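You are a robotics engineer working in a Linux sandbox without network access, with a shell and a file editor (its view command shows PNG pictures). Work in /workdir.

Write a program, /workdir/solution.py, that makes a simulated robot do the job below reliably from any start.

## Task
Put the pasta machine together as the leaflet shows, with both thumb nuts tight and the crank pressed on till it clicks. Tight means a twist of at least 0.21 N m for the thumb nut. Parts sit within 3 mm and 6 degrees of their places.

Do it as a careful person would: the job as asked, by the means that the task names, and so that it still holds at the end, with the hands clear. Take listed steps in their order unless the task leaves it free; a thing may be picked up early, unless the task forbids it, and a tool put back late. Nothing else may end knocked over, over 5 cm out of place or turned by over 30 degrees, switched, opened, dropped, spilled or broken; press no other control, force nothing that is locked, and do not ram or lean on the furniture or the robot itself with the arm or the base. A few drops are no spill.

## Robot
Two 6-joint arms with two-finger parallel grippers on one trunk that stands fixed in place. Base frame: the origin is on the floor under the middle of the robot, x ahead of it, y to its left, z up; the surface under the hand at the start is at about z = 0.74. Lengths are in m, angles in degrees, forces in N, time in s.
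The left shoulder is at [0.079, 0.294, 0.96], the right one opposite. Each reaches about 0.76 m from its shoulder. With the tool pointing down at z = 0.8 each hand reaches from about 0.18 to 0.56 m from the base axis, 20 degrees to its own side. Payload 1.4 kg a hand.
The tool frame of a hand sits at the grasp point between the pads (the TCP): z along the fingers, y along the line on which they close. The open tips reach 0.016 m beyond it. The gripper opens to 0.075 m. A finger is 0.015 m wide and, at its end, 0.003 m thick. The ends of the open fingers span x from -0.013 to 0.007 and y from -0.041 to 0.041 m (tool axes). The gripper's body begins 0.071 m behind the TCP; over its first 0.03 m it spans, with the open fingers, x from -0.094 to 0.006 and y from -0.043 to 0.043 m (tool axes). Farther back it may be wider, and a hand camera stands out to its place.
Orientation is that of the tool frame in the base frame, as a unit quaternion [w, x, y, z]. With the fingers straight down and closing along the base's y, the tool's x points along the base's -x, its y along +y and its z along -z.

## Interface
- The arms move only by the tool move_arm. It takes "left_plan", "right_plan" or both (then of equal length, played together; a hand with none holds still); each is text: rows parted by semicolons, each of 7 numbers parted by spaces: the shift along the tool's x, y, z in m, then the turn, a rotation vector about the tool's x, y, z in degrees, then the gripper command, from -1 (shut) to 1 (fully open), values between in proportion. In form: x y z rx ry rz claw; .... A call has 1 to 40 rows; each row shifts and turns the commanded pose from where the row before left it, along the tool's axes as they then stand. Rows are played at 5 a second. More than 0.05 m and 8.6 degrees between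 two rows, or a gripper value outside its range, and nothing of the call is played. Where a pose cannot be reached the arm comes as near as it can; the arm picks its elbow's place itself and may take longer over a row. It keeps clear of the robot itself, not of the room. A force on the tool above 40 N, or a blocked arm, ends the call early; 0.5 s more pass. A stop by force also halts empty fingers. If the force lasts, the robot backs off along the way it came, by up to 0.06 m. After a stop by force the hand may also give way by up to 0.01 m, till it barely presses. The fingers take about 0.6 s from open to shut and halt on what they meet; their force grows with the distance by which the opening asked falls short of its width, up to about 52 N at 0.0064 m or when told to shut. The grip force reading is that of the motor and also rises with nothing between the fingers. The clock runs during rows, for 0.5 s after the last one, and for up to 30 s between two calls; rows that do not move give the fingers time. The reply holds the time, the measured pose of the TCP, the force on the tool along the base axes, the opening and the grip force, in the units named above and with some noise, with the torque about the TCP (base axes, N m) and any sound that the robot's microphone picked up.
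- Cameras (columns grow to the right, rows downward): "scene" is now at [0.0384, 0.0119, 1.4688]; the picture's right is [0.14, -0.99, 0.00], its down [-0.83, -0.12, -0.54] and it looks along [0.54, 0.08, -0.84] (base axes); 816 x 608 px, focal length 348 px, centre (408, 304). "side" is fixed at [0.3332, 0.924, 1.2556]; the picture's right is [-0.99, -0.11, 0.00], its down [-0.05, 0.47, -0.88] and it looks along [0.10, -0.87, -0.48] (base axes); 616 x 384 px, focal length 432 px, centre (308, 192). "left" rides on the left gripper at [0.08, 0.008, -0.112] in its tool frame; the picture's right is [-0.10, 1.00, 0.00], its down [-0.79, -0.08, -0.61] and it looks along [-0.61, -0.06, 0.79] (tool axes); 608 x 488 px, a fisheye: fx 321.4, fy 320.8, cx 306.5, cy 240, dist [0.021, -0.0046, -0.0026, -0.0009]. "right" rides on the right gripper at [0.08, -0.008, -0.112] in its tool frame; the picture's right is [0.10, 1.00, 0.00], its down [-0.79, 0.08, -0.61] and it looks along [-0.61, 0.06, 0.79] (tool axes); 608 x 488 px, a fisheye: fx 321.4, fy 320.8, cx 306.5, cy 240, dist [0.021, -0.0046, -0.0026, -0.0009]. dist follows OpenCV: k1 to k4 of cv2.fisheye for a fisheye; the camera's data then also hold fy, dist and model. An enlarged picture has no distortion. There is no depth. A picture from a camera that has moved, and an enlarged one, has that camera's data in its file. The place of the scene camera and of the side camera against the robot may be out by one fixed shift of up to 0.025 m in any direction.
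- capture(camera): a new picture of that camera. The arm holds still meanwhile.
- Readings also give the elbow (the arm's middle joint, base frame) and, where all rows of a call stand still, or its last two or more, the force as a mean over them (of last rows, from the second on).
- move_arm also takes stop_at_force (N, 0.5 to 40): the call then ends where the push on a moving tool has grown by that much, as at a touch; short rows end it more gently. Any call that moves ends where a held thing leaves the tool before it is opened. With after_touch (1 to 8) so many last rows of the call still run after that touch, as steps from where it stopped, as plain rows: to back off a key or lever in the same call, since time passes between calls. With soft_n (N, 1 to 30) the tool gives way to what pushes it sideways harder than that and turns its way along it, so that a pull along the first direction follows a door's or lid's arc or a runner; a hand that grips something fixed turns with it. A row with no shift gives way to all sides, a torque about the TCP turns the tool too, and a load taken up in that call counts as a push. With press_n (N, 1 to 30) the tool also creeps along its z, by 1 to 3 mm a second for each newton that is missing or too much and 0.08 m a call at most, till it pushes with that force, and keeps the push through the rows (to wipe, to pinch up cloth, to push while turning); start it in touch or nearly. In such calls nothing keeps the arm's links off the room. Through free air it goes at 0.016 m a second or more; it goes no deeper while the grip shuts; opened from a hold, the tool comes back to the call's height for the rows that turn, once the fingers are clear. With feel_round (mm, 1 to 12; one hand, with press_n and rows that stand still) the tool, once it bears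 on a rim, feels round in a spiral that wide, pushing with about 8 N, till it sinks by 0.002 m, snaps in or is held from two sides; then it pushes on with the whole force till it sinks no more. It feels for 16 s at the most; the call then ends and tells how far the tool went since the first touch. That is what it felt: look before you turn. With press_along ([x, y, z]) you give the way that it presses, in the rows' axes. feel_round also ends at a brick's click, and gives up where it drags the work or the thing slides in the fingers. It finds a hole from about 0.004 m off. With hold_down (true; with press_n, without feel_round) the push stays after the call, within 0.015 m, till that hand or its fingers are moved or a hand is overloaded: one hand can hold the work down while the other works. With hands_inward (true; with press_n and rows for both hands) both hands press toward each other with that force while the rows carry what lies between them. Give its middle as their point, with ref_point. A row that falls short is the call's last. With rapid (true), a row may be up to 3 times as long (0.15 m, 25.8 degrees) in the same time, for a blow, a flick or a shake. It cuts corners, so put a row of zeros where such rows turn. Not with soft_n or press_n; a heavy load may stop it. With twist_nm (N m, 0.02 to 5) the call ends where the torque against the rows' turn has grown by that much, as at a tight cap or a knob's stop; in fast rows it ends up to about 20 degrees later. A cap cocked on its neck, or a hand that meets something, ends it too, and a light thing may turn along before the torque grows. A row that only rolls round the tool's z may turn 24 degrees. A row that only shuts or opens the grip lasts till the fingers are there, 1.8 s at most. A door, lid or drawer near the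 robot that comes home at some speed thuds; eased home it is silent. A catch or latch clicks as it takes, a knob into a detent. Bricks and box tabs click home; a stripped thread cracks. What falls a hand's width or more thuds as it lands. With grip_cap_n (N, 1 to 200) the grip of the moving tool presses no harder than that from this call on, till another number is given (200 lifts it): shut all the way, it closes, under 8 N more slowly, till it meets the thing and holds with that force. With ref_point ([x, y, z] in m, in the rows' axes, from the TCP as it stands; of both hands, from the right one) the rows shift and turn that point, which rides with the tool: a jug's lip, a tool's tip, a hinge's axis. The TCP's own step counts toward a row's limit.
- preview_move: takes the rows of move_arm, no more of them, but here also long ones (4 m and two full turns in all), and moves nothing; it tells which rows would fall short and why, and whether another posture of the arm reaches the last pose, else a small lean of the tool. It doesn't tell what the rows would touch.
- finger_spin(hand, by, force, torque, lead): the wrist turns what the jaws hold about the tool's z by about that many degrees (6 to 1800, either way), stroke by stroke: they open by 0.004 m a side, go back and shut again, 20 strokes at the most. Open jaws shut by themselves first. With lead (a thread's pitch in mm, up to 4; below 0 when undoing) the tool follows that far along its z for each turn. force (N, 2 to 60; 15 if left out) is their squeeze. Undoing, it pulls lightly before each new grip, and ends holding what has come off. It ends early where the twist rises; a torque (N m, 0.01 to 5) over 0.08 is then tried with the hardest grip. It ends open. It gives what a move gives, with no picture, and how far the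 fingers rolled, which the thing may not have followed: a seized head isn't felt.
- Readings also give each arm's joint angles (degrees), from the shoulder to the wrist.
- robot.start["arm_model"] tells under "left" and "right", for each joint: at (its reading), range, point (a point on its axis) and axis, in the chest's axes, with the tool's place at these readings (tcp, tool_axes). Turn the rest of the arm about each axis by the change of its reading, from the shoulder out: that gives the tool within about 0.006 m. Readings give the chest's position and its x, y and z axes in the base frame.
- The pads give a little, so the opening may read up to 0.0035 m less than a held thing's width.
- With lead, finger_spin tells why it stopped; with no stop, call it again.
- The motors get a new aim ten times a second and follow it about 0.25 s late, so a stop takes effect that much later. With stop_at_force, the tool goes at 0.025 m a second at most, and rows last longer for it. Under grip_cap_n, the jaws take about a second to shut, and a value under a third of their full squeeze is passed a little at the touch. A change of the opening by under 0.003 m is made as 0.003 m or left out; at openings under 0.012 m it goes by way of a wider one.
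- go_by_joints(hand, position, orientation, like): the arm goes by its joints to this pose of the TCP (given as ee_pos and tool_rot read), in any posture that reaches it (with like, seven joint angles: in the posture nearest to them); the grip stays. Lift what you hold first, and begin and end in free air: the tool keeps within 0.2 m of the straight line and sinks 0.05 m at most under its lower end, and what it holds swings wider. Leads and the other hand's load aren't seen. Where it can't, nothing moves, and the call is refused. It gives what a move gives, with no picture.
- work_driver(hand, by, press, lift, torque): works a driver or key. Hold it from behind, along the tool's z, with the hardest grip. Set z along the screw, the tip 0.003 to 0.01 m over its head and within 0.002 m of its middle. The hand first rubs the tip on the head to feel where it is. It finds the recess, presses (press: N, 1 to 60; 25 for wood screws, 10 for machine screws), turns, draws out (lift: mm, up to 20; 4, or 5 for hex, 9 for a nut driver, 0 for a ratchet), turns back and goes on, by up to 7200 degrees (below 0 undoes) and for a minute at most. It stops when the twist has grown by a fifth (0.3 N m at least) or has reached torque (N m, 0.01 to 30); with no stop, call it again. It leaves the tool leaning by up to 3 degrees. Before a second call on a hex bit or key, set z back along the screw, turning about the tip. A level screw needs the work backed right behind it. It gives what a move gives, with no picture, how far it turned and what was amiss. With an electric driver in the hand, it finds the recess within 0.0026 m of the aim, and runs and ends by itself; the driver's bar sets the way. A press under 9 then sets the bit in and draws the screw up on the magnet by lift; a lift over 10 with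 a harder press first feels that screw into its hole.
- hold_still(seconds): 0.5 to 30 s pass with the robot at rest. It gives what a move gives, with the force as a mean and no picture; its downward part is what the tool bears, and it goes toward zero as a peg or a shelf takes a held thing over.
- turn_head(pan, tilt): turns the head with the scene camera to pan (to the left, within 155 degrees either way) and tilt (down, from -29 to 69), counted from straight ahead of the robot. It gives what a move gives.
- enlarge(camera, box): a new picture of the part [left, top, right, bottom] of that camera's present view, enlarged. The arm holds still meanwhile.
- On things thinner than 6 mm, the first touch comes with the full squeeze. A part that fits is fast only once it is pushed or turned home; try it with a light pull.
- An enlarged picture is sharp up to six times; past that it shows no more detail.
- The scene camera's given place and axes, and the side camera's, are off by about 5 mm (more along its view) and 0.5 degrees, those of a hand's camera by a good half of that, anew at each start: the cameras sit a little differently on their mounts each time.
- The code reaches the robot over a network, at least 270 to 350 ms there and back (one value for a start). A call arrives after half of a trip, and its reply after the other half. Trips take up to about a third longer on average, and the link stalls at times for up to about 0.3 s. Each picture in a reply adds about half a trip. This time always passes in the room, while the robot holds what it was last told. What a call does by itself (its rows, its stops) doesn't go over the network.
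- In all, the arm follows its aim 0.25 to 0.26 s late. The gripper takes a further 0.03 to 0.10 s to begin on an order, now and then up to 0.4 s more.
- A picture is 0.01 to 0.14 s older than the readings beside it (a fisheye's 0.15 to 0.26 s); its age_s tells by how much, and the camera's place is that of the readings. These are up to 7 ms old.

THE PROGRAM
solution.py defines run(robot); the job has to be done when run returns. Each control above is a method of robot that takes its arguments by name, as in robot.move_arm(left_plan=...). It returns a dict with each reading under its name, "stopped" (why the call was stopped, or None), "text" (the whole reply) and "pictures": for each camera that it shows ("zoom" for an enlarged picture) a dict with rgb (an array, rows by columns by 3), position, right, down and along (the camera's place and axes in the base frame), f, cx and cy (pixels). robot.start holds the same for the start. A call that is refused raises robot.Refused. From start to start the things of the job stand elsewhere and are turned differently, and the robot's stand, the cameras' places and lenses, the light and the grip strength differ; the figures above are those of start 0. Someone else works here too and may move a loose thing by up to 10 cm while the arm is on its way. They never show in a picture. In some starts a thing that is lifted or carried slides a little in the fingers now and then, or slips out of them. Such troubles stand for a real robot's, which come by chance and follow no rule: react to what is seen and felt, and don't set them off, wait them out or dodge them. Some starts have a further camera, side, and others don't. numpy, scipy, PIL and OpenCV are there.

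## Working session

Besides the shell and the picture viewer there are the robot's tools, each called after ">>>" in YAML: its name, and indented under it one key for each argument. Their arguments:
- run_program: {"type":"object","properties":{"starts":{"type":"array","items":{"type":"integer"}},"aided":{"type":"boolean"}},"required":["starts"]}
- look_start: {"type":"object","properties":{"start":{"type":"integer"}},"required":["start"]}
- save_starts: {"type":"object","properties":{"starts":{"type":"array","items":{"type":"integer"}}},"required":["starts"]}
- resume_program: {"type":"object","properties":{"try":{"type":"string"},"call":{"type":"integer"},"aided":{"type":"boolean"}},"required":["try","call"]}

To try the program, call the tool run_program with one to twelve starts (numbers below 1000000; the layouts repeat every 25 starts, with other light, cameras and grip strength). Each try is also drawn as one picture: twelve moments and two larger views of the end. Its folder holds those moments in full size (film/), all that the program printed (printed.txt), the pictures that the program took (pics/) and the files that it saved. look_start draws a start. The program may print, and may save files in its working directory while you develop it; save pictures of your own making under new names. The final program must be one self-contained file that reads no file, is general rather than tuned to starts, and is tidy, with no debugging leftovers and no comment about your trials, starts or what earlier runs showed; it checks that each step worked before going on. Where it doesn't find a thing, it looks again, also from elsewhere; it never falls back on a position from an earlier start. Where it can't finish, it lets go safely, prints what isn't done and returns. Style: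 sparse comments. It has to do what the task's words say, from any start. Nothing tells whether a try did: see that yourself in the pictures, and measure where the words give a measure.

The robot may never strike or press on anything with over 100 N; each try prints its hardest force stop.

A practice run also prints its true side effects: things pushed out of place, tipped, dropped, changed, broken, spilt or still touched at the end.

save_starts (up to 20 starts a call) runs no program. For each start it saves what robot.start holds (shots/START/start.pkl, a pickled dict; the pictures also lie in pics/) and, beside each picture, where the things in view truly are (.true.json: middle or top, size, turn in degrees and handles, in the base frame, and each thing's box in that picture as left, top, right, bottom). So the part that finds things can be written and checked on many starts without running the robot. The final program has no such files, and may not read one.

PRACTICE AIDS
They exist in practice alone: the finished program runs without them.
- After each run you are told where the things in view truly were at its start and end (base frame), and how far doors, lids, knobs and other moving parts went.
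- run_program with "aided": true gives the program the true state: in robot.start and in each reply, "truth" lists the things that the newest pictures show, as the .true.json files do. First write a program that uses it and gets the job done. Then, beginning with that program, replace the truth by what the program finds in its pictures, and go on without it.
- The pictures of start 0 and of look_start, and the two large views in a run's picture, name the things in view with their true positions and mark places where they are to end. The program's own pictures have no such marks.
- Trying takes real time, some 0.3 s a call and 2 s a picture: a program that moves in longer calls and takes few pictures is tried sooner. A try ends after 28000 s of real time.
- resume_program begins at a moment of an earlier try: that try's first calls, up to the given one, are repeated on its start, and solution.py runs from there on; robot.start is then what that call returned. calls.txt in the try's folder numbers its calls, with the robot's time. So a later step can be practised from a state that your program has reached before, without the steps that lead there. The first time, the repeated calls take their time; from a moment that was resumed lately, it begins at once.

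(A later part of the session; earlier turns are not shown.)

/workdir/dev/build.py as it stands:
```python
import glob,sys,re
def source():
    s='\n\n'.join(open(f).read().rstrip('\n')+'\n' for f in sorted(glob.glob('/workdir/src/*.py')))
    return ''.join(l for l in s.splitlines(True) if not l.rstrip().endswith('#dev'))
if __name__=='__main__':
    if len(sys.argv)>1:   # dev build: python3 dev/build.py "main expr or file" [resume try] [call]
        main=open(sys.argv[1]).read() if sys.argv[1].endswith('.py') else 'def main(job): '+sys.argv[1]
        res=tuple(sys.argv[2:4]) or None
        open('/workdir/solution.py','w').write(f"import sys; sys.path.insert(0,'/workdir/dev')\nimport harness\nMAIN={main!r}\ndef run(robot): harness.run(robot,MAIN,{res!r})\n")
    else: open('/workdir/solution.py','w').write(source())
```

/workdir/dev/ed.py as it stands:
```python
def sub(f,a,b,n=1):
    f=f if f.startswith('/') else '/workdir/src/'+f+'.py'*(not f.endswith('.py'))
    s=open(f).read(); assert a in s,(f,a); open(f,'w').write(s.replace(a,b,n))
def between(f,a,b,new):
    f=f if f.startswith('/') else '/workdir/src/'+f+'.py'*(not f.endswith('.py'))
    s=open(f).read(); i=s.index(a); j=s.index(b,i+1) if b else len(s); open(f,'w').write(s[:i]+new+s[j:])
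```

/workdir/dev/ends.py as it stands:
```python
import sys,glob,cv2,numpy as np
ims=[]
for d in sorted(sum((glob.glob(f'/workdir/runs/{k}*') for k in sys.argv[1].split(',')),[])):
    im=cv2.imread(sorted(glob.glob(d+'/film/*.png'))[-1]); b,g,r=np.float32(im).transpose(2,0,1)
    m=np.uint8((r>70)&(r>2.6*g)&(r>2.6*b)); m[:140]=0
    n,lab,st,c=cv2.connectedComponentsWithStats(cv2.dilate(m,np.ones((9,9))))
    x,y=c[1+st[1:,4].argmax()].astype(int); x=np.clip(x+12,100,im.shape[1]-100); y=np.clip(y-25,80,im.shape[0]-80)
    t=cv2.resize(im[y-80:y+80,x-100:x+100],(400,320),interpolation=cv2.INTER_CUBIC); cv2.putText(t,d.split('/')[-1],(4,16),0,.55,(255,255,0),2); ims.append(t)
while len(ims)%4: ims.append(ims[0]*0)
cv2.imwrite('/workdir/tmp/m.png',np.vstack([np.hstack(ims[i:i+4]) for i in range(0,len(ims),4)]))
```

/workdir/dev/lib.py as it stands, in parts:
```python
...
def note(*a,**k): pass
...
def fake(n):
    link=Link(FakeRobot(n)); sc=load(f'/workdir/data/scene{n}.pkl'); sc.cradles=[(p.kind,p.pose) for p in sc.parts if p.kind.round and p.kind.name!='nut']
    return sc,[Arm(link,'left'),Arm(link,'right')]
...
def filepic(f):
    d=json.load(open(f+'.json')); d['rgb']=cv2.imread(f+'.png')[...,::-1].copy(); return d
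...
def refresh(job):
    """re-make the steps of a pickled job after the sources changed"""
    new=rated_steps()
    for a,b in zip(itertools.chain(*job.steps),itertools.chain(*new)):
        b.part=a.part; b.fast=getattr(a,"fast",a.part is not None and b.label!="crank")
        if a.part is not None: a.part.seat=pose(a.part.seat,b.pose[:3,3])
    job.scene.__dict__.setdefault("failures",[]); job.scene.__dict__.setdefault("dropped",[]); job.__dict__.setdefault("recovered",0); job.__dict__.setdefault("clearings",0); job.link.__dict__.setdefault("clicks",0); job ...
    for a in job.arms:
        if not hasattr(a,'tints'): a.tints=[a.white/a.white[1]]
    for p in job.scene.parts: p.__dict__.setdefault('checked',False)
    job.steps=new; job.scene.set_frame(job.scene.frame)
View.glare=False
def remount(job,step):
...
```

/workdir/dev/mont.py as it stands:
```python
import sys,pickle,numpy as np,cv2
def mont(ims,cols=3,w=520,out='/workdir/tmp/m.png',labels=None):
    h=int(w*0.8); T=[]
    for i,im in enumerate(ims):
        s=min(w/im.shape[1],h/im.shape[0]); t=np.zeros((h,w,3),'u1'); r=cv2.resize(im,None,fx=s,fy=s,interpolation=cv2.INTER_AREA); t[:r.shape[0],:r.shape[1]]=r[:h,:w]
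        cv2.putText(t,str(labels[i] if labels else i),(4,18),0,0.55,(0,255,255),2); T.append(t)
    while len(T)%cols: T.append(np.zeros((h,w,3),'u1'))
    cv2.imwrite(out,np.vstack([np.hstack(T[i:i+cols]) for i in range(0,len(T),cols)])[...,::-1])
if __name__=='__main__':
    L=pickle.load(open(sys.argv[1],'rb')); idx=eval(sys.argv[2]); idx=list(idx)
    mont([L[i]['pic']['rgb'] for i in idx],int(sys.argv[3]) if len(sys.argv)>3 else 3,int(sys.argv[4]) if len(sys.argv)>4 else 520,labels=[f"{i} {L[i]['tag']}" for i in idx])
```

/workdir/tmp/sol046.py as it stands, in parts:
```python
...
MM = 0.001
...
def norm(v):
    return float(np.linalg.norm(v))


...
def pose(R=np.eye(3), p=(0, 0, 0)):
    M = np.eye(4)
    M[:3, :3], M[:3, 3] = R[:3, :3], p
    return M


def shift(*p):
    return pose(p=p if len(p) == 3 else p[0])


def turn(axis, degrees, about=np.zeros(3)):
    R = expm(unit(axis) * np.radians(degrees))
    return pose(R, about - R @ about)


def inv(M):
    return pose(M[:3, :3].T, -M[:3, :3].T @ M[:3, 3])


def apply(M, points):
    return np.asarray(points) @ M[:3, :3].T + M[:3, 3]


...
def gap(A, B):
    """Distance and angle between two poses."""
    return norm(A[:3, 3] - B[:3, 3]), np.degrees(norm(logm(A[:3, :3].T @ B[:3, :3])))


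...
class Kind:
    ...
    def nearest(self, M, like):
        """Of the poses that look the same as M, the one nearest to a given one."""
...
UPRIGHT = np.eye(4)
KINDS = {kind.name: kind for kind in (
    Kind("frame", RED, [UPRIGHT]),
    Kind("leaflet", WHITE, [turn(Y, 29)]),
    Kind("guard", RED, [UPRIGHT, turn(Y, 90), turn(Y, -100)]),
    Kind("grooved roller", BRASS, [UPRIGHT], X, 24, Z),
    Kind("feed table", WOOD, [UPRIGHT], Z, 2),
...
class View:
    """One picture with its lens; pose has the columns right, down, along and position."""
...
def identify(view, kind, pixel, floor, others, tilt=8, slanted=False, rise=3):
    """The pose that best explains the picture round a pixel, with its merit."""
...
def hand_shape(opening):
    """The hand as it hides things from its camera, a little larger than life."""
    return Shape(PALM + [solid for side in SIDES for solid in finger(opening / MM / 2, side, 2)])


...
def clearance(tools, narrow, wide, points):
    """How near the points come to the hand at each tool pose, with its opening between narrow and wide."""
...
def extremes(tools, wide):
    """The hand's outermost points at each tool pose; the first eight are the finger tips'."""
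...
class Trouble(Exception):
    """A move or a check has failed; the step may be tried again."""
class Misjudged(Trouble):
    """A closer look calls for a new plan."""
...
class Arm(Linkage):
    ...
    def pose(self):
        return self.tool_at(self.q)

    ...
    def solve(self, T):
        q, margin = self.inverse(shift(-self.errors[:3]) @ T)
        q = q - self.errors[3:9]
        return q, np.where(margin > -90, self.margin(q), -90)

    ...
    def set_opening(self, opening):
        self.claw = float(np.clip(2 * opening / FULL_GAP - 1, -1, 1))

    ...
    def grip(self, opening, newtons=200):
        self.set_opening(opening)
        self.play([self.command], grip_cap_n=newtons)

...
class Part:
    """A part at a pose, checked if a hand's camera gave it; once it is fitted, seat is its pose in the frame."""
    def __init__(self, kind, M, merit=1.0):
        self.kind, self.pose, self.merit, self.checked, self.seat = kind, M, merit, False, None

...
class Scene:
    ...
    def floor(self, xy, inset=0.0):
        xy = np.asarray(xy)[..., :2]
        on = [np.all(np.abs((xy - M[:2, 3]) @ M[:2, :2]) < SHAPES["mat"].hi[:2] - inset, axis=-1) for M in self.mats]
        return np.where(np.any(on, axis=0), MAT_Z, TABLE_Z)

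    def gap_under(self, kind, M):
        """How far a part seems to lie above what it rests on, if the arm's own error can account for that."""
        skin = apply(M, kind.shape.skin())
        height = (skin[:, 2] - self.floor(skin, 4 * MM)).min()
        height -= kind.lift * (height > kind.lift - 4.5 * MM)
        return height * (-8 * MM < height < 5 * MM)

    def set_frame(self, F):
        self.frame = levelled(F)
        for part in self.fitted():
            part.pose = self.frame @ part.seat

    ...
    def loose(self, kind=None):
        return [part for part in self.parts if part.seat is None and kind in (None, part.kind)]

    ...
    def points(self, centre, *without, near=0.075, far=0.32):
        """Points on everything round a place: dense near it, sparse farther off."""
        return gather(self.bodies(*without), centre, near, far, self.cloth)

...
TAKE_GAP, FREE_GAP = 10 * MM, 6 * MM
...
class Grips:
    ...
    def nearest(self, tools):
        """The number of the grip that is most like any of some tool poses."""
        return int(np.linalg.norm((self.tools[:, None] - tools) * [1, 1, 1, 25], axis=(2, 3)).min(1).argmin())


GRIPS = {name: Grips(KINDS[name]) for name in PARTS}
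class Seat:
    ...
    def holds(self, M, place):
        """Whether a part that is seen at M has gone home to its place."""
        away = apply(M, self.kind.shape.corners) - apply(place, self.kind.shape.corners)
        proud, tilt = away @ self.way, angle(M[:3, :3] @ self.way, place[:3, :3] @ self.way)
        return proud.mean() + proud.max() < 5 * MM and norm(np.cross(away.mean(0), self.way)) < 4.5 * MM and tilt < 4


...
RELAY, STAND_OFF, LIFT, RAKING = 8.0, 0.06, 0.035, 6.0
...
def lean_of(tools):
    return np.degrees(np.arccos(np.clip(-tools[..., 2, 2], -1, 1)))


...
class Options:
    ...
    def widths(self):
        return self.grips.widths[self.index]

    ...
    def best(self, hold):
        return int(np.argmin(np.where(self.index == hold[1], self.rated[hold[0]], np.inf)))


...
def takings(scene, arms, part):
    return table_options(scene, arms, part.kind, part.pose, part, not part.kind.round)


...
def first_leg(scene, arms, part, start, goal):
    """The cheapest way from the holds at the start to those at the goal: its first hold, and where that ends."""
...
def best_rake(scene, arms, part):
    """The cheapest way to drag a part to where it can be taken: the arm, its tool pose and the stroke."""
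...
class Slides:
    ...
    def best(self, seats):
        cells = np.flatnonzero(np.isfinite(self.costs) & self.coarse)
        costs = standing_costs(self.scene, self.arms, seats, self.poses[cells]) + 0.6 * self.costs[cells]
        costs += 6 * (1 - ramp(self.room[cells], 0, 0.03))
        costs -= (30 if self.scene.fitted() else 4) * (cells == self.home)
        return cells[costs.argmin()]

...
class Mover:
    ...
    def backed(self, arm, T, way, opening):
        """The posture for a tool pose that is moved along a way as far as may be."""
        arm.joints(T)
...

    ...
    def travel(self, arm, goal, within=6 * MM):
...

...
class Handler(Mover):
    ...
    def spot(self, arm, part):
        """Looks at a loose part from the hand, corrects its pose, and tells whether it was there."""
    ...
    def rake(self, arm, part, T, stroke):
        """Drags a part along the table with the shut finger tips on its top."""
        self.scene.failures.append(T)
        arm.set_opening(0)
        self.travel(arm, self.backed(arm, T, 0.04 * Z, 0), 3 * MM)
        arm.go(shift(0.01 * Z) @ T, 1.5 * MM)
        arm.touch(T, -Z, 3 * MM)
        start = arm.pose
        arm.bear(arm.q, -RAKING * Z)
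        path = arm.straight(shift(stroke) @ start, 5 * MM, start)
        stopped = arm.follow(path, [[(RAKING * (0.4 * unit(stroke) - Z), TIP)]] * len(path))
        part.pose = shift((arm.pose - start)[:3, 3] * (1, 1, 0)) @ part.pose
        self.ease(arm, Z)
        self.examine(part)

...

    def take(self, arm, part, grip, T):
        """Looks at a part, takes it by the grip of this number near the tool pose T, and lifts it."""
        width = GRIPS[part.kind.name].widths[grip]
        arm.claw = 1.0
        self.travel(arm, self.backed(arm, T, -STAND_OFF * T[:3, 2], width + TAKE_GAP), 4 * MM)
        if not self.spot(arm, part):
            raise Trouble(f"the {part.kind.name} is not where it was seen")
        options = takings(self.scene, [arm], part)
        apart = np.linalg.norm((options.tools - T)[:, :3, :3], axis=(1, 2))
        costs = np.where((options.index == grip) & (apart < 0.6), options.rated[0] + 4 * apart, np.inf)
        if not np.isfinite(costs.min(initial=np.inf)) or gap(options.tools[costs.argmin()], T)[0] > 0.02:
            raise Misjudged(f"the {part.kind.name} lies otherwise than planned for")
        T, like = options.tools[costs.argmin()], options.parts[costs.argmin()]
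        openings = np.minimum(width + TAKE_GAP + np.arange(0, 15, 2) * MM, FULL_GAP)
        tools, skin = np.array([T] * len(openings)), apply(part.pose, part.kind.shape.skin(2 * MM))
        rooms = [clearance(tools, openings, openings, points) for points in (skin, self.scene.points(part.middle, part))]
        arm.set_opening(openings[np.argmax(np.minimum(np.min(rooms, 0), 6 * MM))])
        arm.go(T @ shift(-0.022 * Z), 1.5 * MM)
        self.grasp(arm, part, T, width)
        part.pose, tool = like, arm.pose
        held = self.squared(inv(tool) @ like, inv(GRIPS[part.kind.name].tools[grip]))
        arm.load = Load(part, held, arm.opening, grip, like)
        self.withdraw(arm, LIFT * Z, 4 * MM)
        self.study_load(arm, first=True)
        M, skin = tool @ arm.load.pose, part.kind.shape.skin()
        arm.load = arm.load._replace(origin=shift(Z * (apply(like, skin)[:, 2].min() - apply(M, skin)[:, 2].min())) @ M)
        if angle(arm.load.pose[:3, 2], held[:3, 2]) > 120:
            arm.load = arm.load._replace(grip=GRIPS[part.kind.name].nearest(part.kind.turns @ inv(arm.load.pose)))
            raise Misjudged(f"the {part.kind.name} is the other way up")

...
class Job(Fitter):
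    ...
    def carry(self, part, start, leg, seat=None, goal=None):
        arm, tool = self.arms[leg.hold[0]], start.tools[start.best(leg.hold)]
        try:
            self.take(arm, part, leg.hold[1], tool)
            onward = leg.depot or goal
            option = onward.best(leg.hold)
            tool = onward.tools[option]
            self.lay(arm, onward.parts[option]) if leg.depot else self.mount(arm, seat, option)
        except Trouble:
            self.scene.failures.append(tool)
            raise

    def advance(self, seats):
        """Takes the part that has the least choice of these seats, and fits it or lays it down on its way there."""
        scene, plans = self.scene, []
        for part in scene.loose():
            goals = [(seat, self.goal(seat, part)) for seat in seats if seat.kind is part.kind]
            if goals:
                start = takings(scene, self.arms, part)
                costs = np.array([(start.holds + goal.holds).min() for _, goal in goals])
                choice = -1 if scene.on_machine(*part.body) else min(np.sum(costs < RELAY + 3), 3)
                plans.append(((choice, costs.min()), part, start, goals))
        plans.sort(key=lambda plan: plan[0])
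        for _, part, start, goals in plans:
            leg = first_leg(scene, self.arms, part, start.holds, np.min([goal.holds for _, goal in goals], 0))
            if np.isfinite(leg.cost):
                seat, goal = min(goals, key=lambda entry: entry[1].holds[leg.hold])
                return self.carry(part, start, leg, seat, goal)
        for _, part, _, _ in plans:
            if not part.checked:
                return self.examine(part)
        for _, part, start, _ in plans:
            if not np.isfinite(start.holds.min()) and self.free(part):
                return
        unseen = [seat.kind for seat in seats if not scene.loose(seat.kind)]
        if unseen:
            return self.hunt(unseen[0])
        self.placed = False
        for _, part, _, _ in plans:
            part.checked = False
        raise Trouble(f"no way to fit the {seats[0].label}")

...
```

View /workdir/tmp/m.png

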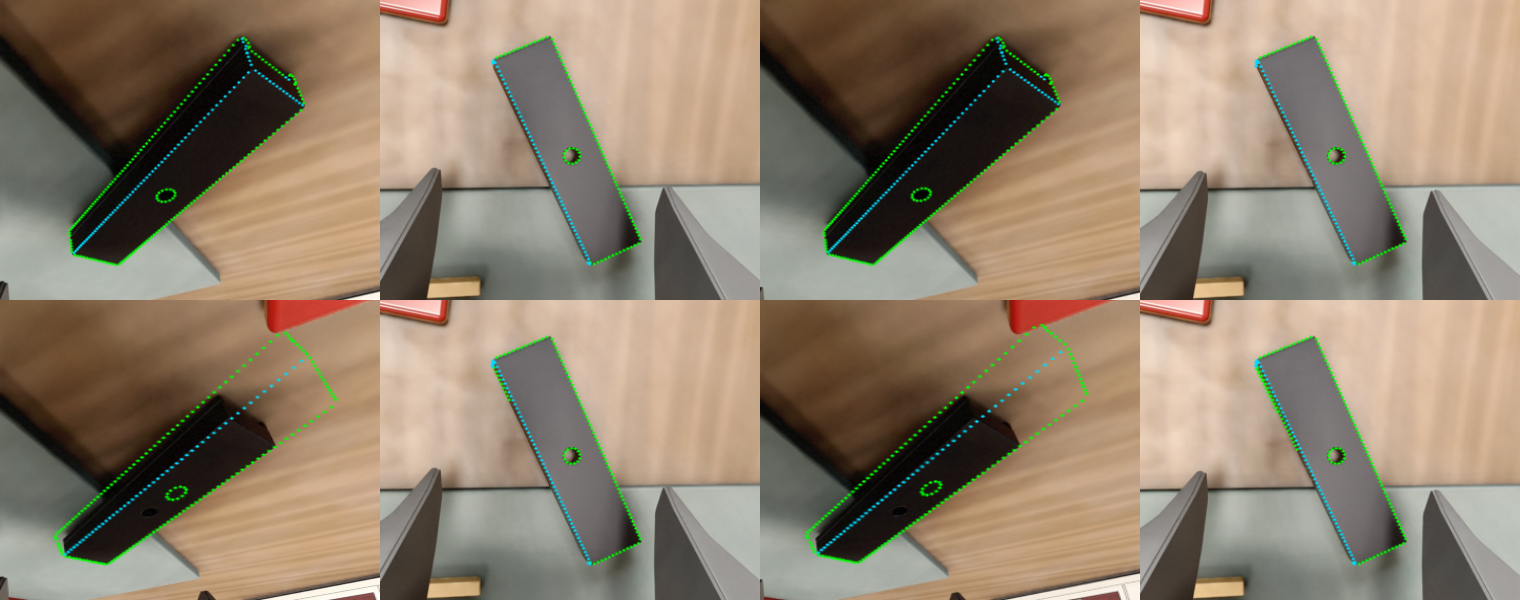

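```bash
cd /workdir; cat > /tmp/e.py <<'E'
from ed import *
between('75_hands','''    def take(self, arm, part, grip, T):''','''        openings = np.minimum(width + TAKE_GAP''','''    def adapted(self, arm, part, grip, T, planned):
        """The tool pose for a grip on a part that was thought to lie at another pose, and the part's pose for that grip."""
        options, like = takings(self.scene, [arm], part), part.kind.nearest(part.pose, planned)
        apart = np.linalg.norm((options.tools - T)[:, :3, :3], axis=(1, 2))
        near = (options.index == grip) & (apart < 0.6) & (np.linalg.norm((options.tools - T)[:, :3, 3], axis=1) < 0.02)
        costs = np.where(near, options.rated[0] + 4 * apart, np.inf)
        if np.isfinite(costs.min(initial=np.inf)):
            return options.tools[costs.argmin()], options.parts[costs.argmin()]
        change, width = apply(like @ inv(planned), T[:3, 3]) - T[:3, 3], options.grips.widths[grip]
        tools = shift(change) @ T @ np.array([UPRIGHT, shift(-0.022 * Z)])
        room = clearance(tools, width, width + TAKE_GAP, self.scene.points(part.middle, part)).min()
        if norm(change) < 0.012 and change[2] > -7 * MM and gap(like, planned)[1] < 6 and room > 0 and arm.solve(tools)[1].min() > 1:
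            return tools[0], like
        part.doubts += 1
        raise Misjudged(f"the {part.kind.name} lies otherwise than planned for")

    def take(self, arm, part, grip, T, like):
        """Looks at a part that should lie like this, takes it by the grip of this number near the tool pose T, and lifts it."""
        width = GRIPS[part.kind.name].widths[grip]
        arm.claw = 1.0
        self.travel(arm, self.backed(arm, T, -STAND_OFF * T[:3, 2], width + TAKE_GAP), 4 * MM)
        if not self.spot(arm, part):
            raise Trouble(f"the {part.kind.name} is not where it was seen")
        T, like = self.adapted(arm, part, grip, T, like)
''')
sub('90_job','''        arm, tool = self.arms[leg.hold[0]], start.tools[start.best(leg.hold)]
        try:
            self.take(arm, part, leg.hold[1], tool)''','''        arm, option = self.arms[leg.hold[0]], start.best(leg.hold)
        tool = start.tools[option]
        try:
            self.take(arm, part, leg.hold[1], tool, start.parts[option])''')
sub('50_scene','''self.checked, self.seat = kind, M, merit, False, None''','''self.checked, self.seat, self.doubts = kind, M, merit, False, None, 0''')
sub('90_job','''        for _, part, start, goals in plans:
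            leg = first_leg(''','''        for _, part, start, goals in plans:
            raking = part.doubts > 2 and not part.kind.round and best_rake(scene, self.arms, part)
            if raking:
                return self.rake(*raking)
            leg = first_leg(''')
sub('75_hands','''        self.scene.failures.append(T)
        arm.set_opening(0)''','''        self.scene.failures.append(T)
        part.doubts = 0
        arm.set_opening(0)''')
sub('/workdir/dev/lib.py',"p.__dict__.setdefault('checked',False)","p.__dict__.setdefault('checked',False); p.__dict__.setdefault('doubts',0)")
sub('/workdir/dev/lib.py',"View.glare=False","View.glare=False; Part.doubts=0")
E
./py /tmp/e.py; grep -n "\.take(" src/*.py dev/*.py | cut -c1-120; cat > /tmp/a.py <<'E'
from lib import *
sc,arms=fake(19); kind=KINDS['keeper']; sh=kind.shape
part=min(sc.loose(kind),key=lambda p:norm(p.middle-[0.70,-0.077,0.754]))
sc.parts=[p for p in sc.parts if p is part or p.kind.name in('guard','feed table','crank','nut')]
sc.set_frame(pose(turn(Z,81),(0.494,0.111,0.74)))
P=[]
for n in (660,662):
    d=filepic(f'/workdir/runs/046_start169/pics/{n}_zoom'); v=View(d,np.array([85.,98,92]),True)
    px=np.array(v.image.shape[1::-1])*np.array([.45,.6] if n in(660,666) else [.5,.53])
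    P.append(identify(v,kind,px,sc.floor,[],8,False,6)[1])
h=Handler.__new__(Handler); h.scene=sc
for A,B in ((P[0],P[1]),(P[1],P[0]),(P[1],shift(0.002,0,-0.009)@P[1]),(shift(0,0,-0.003)@P[0],P[1])):
    part.pose=A; o=takings(sc,arms,part); part.pose=B; o2=takings(sc,arms,part); print('---')
    for g in np.argsort(o.holds[1])[:6]:
        i=o.best((1,g)); T=o.tools[i]
        try: h.adapted(arms[1],part,g,T,o.parts[i]); r='ok'
        except Misjudged: r='MIS'
        print(g,round(o.holds[1,g],1),round(o2.holds[1,g],1),lean_of(T).round(),T[:3,3],arms[1].solve(T)[1].round(1),r)
part.pose=P[0]; r=best_rake(sc,arms,part); print(r and (r[0].name,r[3])); part.pose=shift(r[3])@part.pose; print(takings(sc,arms,part).holds.min())
E
./py /tmp/a.py
```

```text
src/20_vision.py:255:        return layer.take(index[None] + (moves[:, 1] * width + moves[:, 0])[:, None], mode="clip")
src/90_job.py:51:            self.take(arm, part, leg.hold[1], tool, start.parts[option])
---
179 12.4 12.1 25.0 [ 0.6039 -0.0465  0.765 ] 6.0 ok
178 12.5 11.5 25.0 [ 0.6035 -0.0458  0.765 ] 6.1 ok
150 12.5 11.9 25.0 [ 0.6088 -0.0565  0.765 ] 4.4 ok
151 13.1 12.6 25.0 [ 0.6092 -0.0572  0.7662] 4.2 ok
3 13.4 12.9 37.0 [ 0.6299 -0.1014  0.7729] 6.9 ok
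31 14.1 12.5 37.0 [ 0.6247 -0.0907  0.7729] 6.7 ok
---
178 11.5 12.5 26.0 [ 0.6052 -0.0463  0.77  ] 7.1 ok
58 11.6 17.5 36.0 [ 0.6218 -0.0817  0.7736] 7.1 ok
30 11.9 15.5 36.0 [ 0.6271 -0.0924  0.7747] 7.3 ok
150 11.9 12.5 26.0 [ 0.6104 -0.057   0.7712] 5.5 ok
179 12.1 12.4 26.0 [ 0.6056 -0.047   0.7719] 7.0 ok
120 12.1 17.0 22.0 [ 0.6236 -0.0833  0.7749] 2.6 ok
---
178 11.5 12.4 26.0 [ 0.6052 -0.0463  0.77  ] 7.1 ok
58 11.6 inf 36.0 [ 0.6218 -0.0817  0.7736] 7.1 MIS
30 11.9 16.6 36.0 [ 0.6271 -0.0924  0.7747] 7.3 ok
150 11.9 13.1 26.0 [ 0.6104 -0.057   0.7712] 5.5 ok
179 12.1 12.4 26.0 [ 0.6056 -0.047   0.7719] 7.0 ok
120 12.1 inf 22.0 [ 0.6236 -0.0833  0.7749] 2.6 MIS
---
179 12.4 12.1 25.0 [ 0.6039 -0.0465  0.762 ] 6.0 ok
178 12.4 11.5 25.0 [ 0.6035 -0.0458  0.762 ] 6.2 ok
151 13.2 12.6 25.0 [ 0.6092 -0.0572  0.7632] 4.2 ok
3 13.3 12.9 37.0 [ 0.6299 -0.1014  0.7699] 7.0 ok
150 13.8 11.9 25.0 [ 0.6088 -0.0565  0.762 ] 4.4 ok
31 14.0 12.5 37.0 [ 0.6247 -0.0907  0.7699] 6.8 ok
('right', array([-0.08,  0.  ,  0.  ]))
2.1484690585613735
```

```bash
cd /workdir; cat > /tmp/a.py <<'E'
from lib import *
import lib
sc,arms=fake(19); kind=KINDS['keeper']; sh=kind.shape
part=min(sc.loose(kind),key=lambda p:norm(p.middle-[0.70,-0.077,0.754]))
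sc.parts=[p for p in sc.parts if p is part or p.kind.name in('guard','feed table','crank','nut')]
sc.set_frame(pose(turn(Z,81),(0.494,0.111,0.74)))
h=Handler.__new__(Handler); h.scene=sc
class A:
    tints=[]
    def look(s,p): return s.v,(hand_shape(0.075),shift(0,0,3))
a=A()
lib.show=lambda name,view,items,others,*r: print('    ',*[np.round(x,2) if not isinstance(x,str) else x for x in r])
d=filepic(f'/workdir/runs/046_start169/pics/662_zoom'); v=View(d,np.array([85.,98,92]),True)
part.pose=identify(v,kind,np.array(v.image.shape[1::-1])*np.array([.5,.53]),sc.floor,[],8,False,6)[1]
for n in (634,639,641,646,650,655,657,660,662,666,668):
    a.v=View(filepic(f'/workdir/runs/046_start169/pics/{n}_zoom'),np.array([85.,98,92]),True)
    o=takings(sc,arms,part); g=o.holds[1].argmin()
    r=h.spot(a,part); print(n,r,part.middle,part.pose[:3,2].round(2),'grip',g,round(o.holds[1,g],1),'->',takings(sc,arms,part).holds[1,g].round(1))
E
./py /tmp/a.py
```

```text
     keeper 0.45 0.59 [-3.12  3.36 -6.3 ] 1.26
634 True [ 0.6199 -0.0711  0.7555] [-0.01  0.12  0.99] grip 178 11.5 -> 12.8
     keeper 0.44 0.59 [-1.28  0.75 -0.01] 0.09
639 True [ 0.6194 -0.0706  0.755 ] [-0.01  0.12  0.99] grip 120 12.2 -> 12.2
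     keeper 0.55 0.7 [ 2.52 -3.59  6.95] 1.31
641 True [ 0.6219 -0.0742  0.7619] [-0.02  0.1   1.  ] grip 58 12.0 -> 11.5
     keeper 0.43 0.57 [-2.99  3.31 -5.95] 1.25
646 True [ 0.6198 -0.0712  0.7553] [-0.    0.12  0.99] grip 178 11.4 -> 12.7
     keeper 0.53 0.7 [ 1.81 -0.63  7.73] 1.43
650 True [ 0.6216 -0.0718  0.763 ] [-0.02  0.1   0.99] grip 120 12.2 -> 12.2
     keeper 0.44 0.58 [-2.59  0.96 -6.42] 1.44
655 True [ 0.62   -0.0712  0.7557] [-0.    0.12  0.99] grip 58 11.4 -> 18.1
     keeper 0.48 0.71 [ 3.2  -3.61  4.62] 3.7
657 True [ 0.6232 -0.0748  0.7604] [-0.07  0.1   0.99] grip 120 12.2 -> 12.3
     keeper 0.44 0.58 [-3.09  1.11 -4.3 ] 3.58
660 True [ 0.621  -0.074   0.7554] [-0.01  0.12  0.99] grip 58 9.7 -> 17.7
     keeper 0.47 0.7 [ 2.06 -0.43  4.92] 3.62
662 True [ 0.6231 -0.0745  0.7603] [-0.07  0.1   0.99] grip 179 12.6 -> 10.8
     keeper 0.46 0.59 [-3.2   0.67 -3.96] 3.64
666 True [ 0.6208 -0.0741  0.7555] [-0.01  0.12  0.99] grip 58 9.7 -> 17.7
     keeper 0.47 0.7 [ 2.07 -0.34  4.76] 3.59
668 True [ 0.6228 -0.0745  0.7603] [-0.07  0.1   0.99] grip 179 12.6 -> 10.8
```

```bash
cd /workdir; cat > /tmp/e.py <<'E'
from ed import *
between('75_hands','''        tools = shift(change) @ T @ np.array(''','''        part.doubts += 1''','''        tips = extremes((shift(change) @ T)[None], width + TAKE_GAP)[0]
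        rise = max((self.scene.floor(tips) - tips[:, 2]).max() + self.scene.gap_under(part.kind, like) + MM, 0)
        tools = shift(change + rise * Z) @ T @ np.array([UPRIGHT, shift(-0.022 * Z)])
        room = clearance(tools, width, width + TAKE_GAP, self.scene.points(part.middle, part)).min()
        if norm(change) < 0.012 and rise < 4 * MM and gap(like, planned)[1] < 6 and room > 0 and arm.solve(tools)[1].min() > 1:
            note("tolerated", change / MM, rise / MM, room / MM)  #dev
            return tools[0], like
''')
E
./py /tmp/e.py; cd dev; (timeout 560 python3 fakesim.py "[19,18,20,2]" "job.assemble(); job.retire()") 2>&1 | tail -6; grep -n "plan.*guard\|RAKE\|aside\|stand" ../tmp/fake{18,20,19}.txt | cut -c1-150
```

```text
18 calls 595 simtime 829 cpu 37 fitted 19
19 calls 652 simtime 986 cpu 45 fitted 19
20 calls 580 simtime 828 cpu 43 fitted 19
2 calls 576 simtime 800 cpu 43 fitted 19
../tmp/fake18.txt:24:55 stand [748.93] 52.78 3.80 [0.39 0.13] -91.55
../tmp/fake18.txt:34:73 stand [46.46] 46.46 0 [0.39 0.13] -91.55
../tmp/fake18.txt:256:475 plan guard [0.67 -0.39 0.76] 29.79 (1 90) True
../tmp/fake18.txt:264:489 plan guard [0.54 -0.15 0.77] 14.80 (1 0) True
../tmp/fake18.txt:283:524 plan guard [0.58 0.04 0.81] 2.63 (0 2) False
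../tmp/fake20.txt:24:55 stand [117.05] 58.71 3.39 [0.36 0.05] 89.23
../tmp/fake20.txt:25:55 aside nut 33.77 (0 34)
../tmp/fake20.txt:33:69 stand [114.62] 57.28 2.49 [0.36 0.08] 104.23
../tmp/fake20.txt:39:83 stand [51.70] 51.70 0 [0.36 0.08] 104.23
../tmp/fake20.txt:253:476 plan guard [0.58 -0.37 0.82] 11.42 (1 20) True
../tmp/fake20.txt:260:489 plan guard [0.33 -0.17 0.82] 0.87 (1 26) False
../tmp/fake19.txt:24:55 stand [711.09] 136.15 6.85 [0.48 0.14] -81.17
../tmp/fake19.txt:25:55 aside nut 34.64 (0 12)
../tmp/fake19.txt:33:69 stand [703.37] 131.77 5.56 [0.51 0.11] 68.83
../tmp/fake19.txt:41:85 stand [124.42] 124.42 0 [0.51 0.11] 68.78
../tmp/fake19.txt:226:400 RAKE keeper right 45.00 [-0.07 -0.03 0.00]
../tmp/fake19.txt:296:555 plan guard [0.71 -0.28 0.82] 10.04 (1 0) False
```

```bash
cd /workdir; for s in 143 145; do ls runs/046_start$s/film | tr '\n' ' '; echo; done; python3 - <<'E'
import glob,cv2,numpy as np
ims=[]
for s in (143,145):
    fs=sorted(glob.glob(f'/workdir/runs/046_start{s}/film/*.png'))
    for f in (fs[1],fs[9],fs[10]):
        ims.append(cv2.resize(cv2.imread(f)[100:480,150:720],(520,346)))
cv2.imwrite('/workdir/tmp/m.png',np.vstack([np.hstack(ims[i:i+3]) for i in range(0,6,3)]))
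E
```

```text
00_0s.png 01_76s.png 02_134s.png 03_224s.png 04_352s.png 05_541s.png 06_750s.png 07_976s.png 08_1208s.png 09_1486s.png 10_1773s.png 11_2039s.png 
00_0s.png 01_76s.png 02_157s.png 03_236s.png 04_335s.png 05_514s.png 06_784s.png 07_966s.png 08_1189s.png 09_1466s.png 10_1815s.png 11_2037s.png 
```

View /workdir/tmp/m.png

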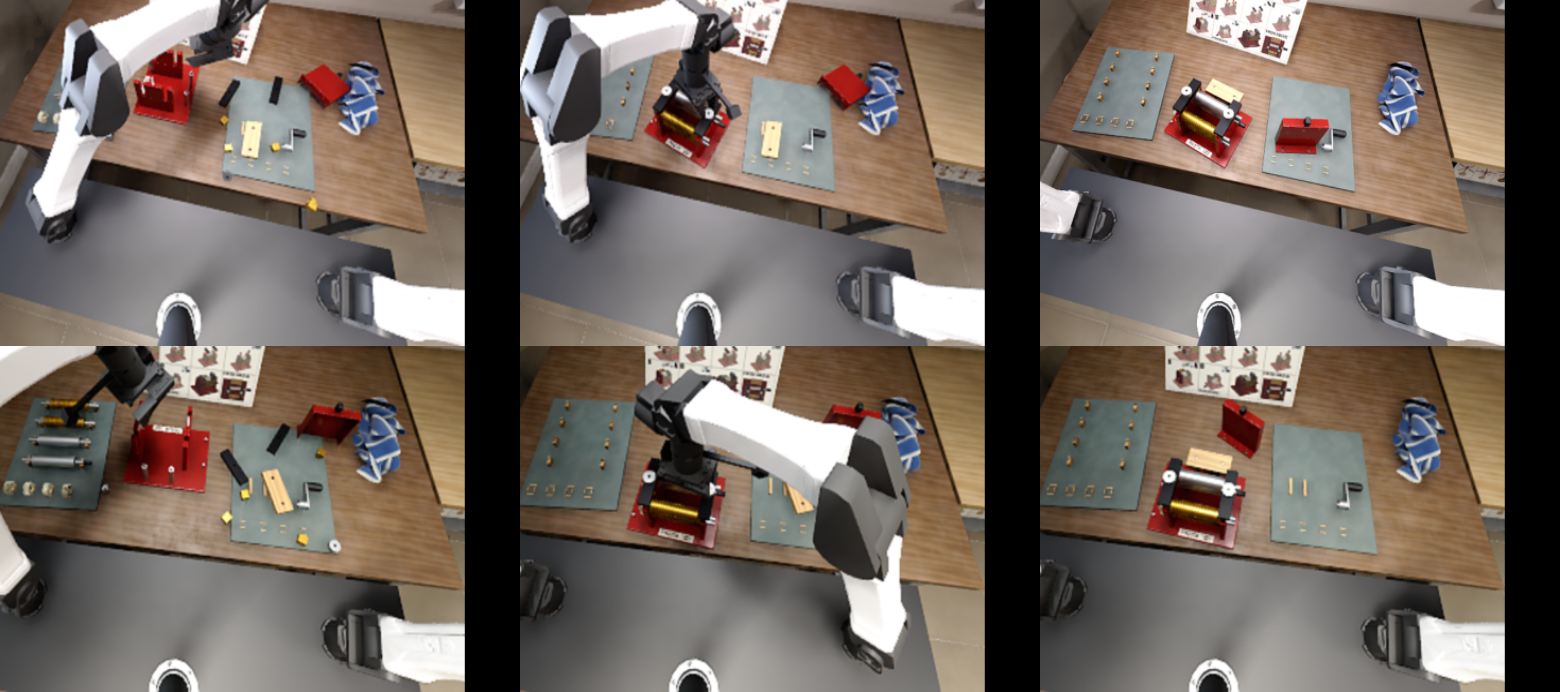

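```bash
cd /workdir; python3 dev/build.py "job.assemble(); job.retire(); note('UNDONE',[s.label for st in job.open_seats() for s in st])"
```

```text
(no output)
```

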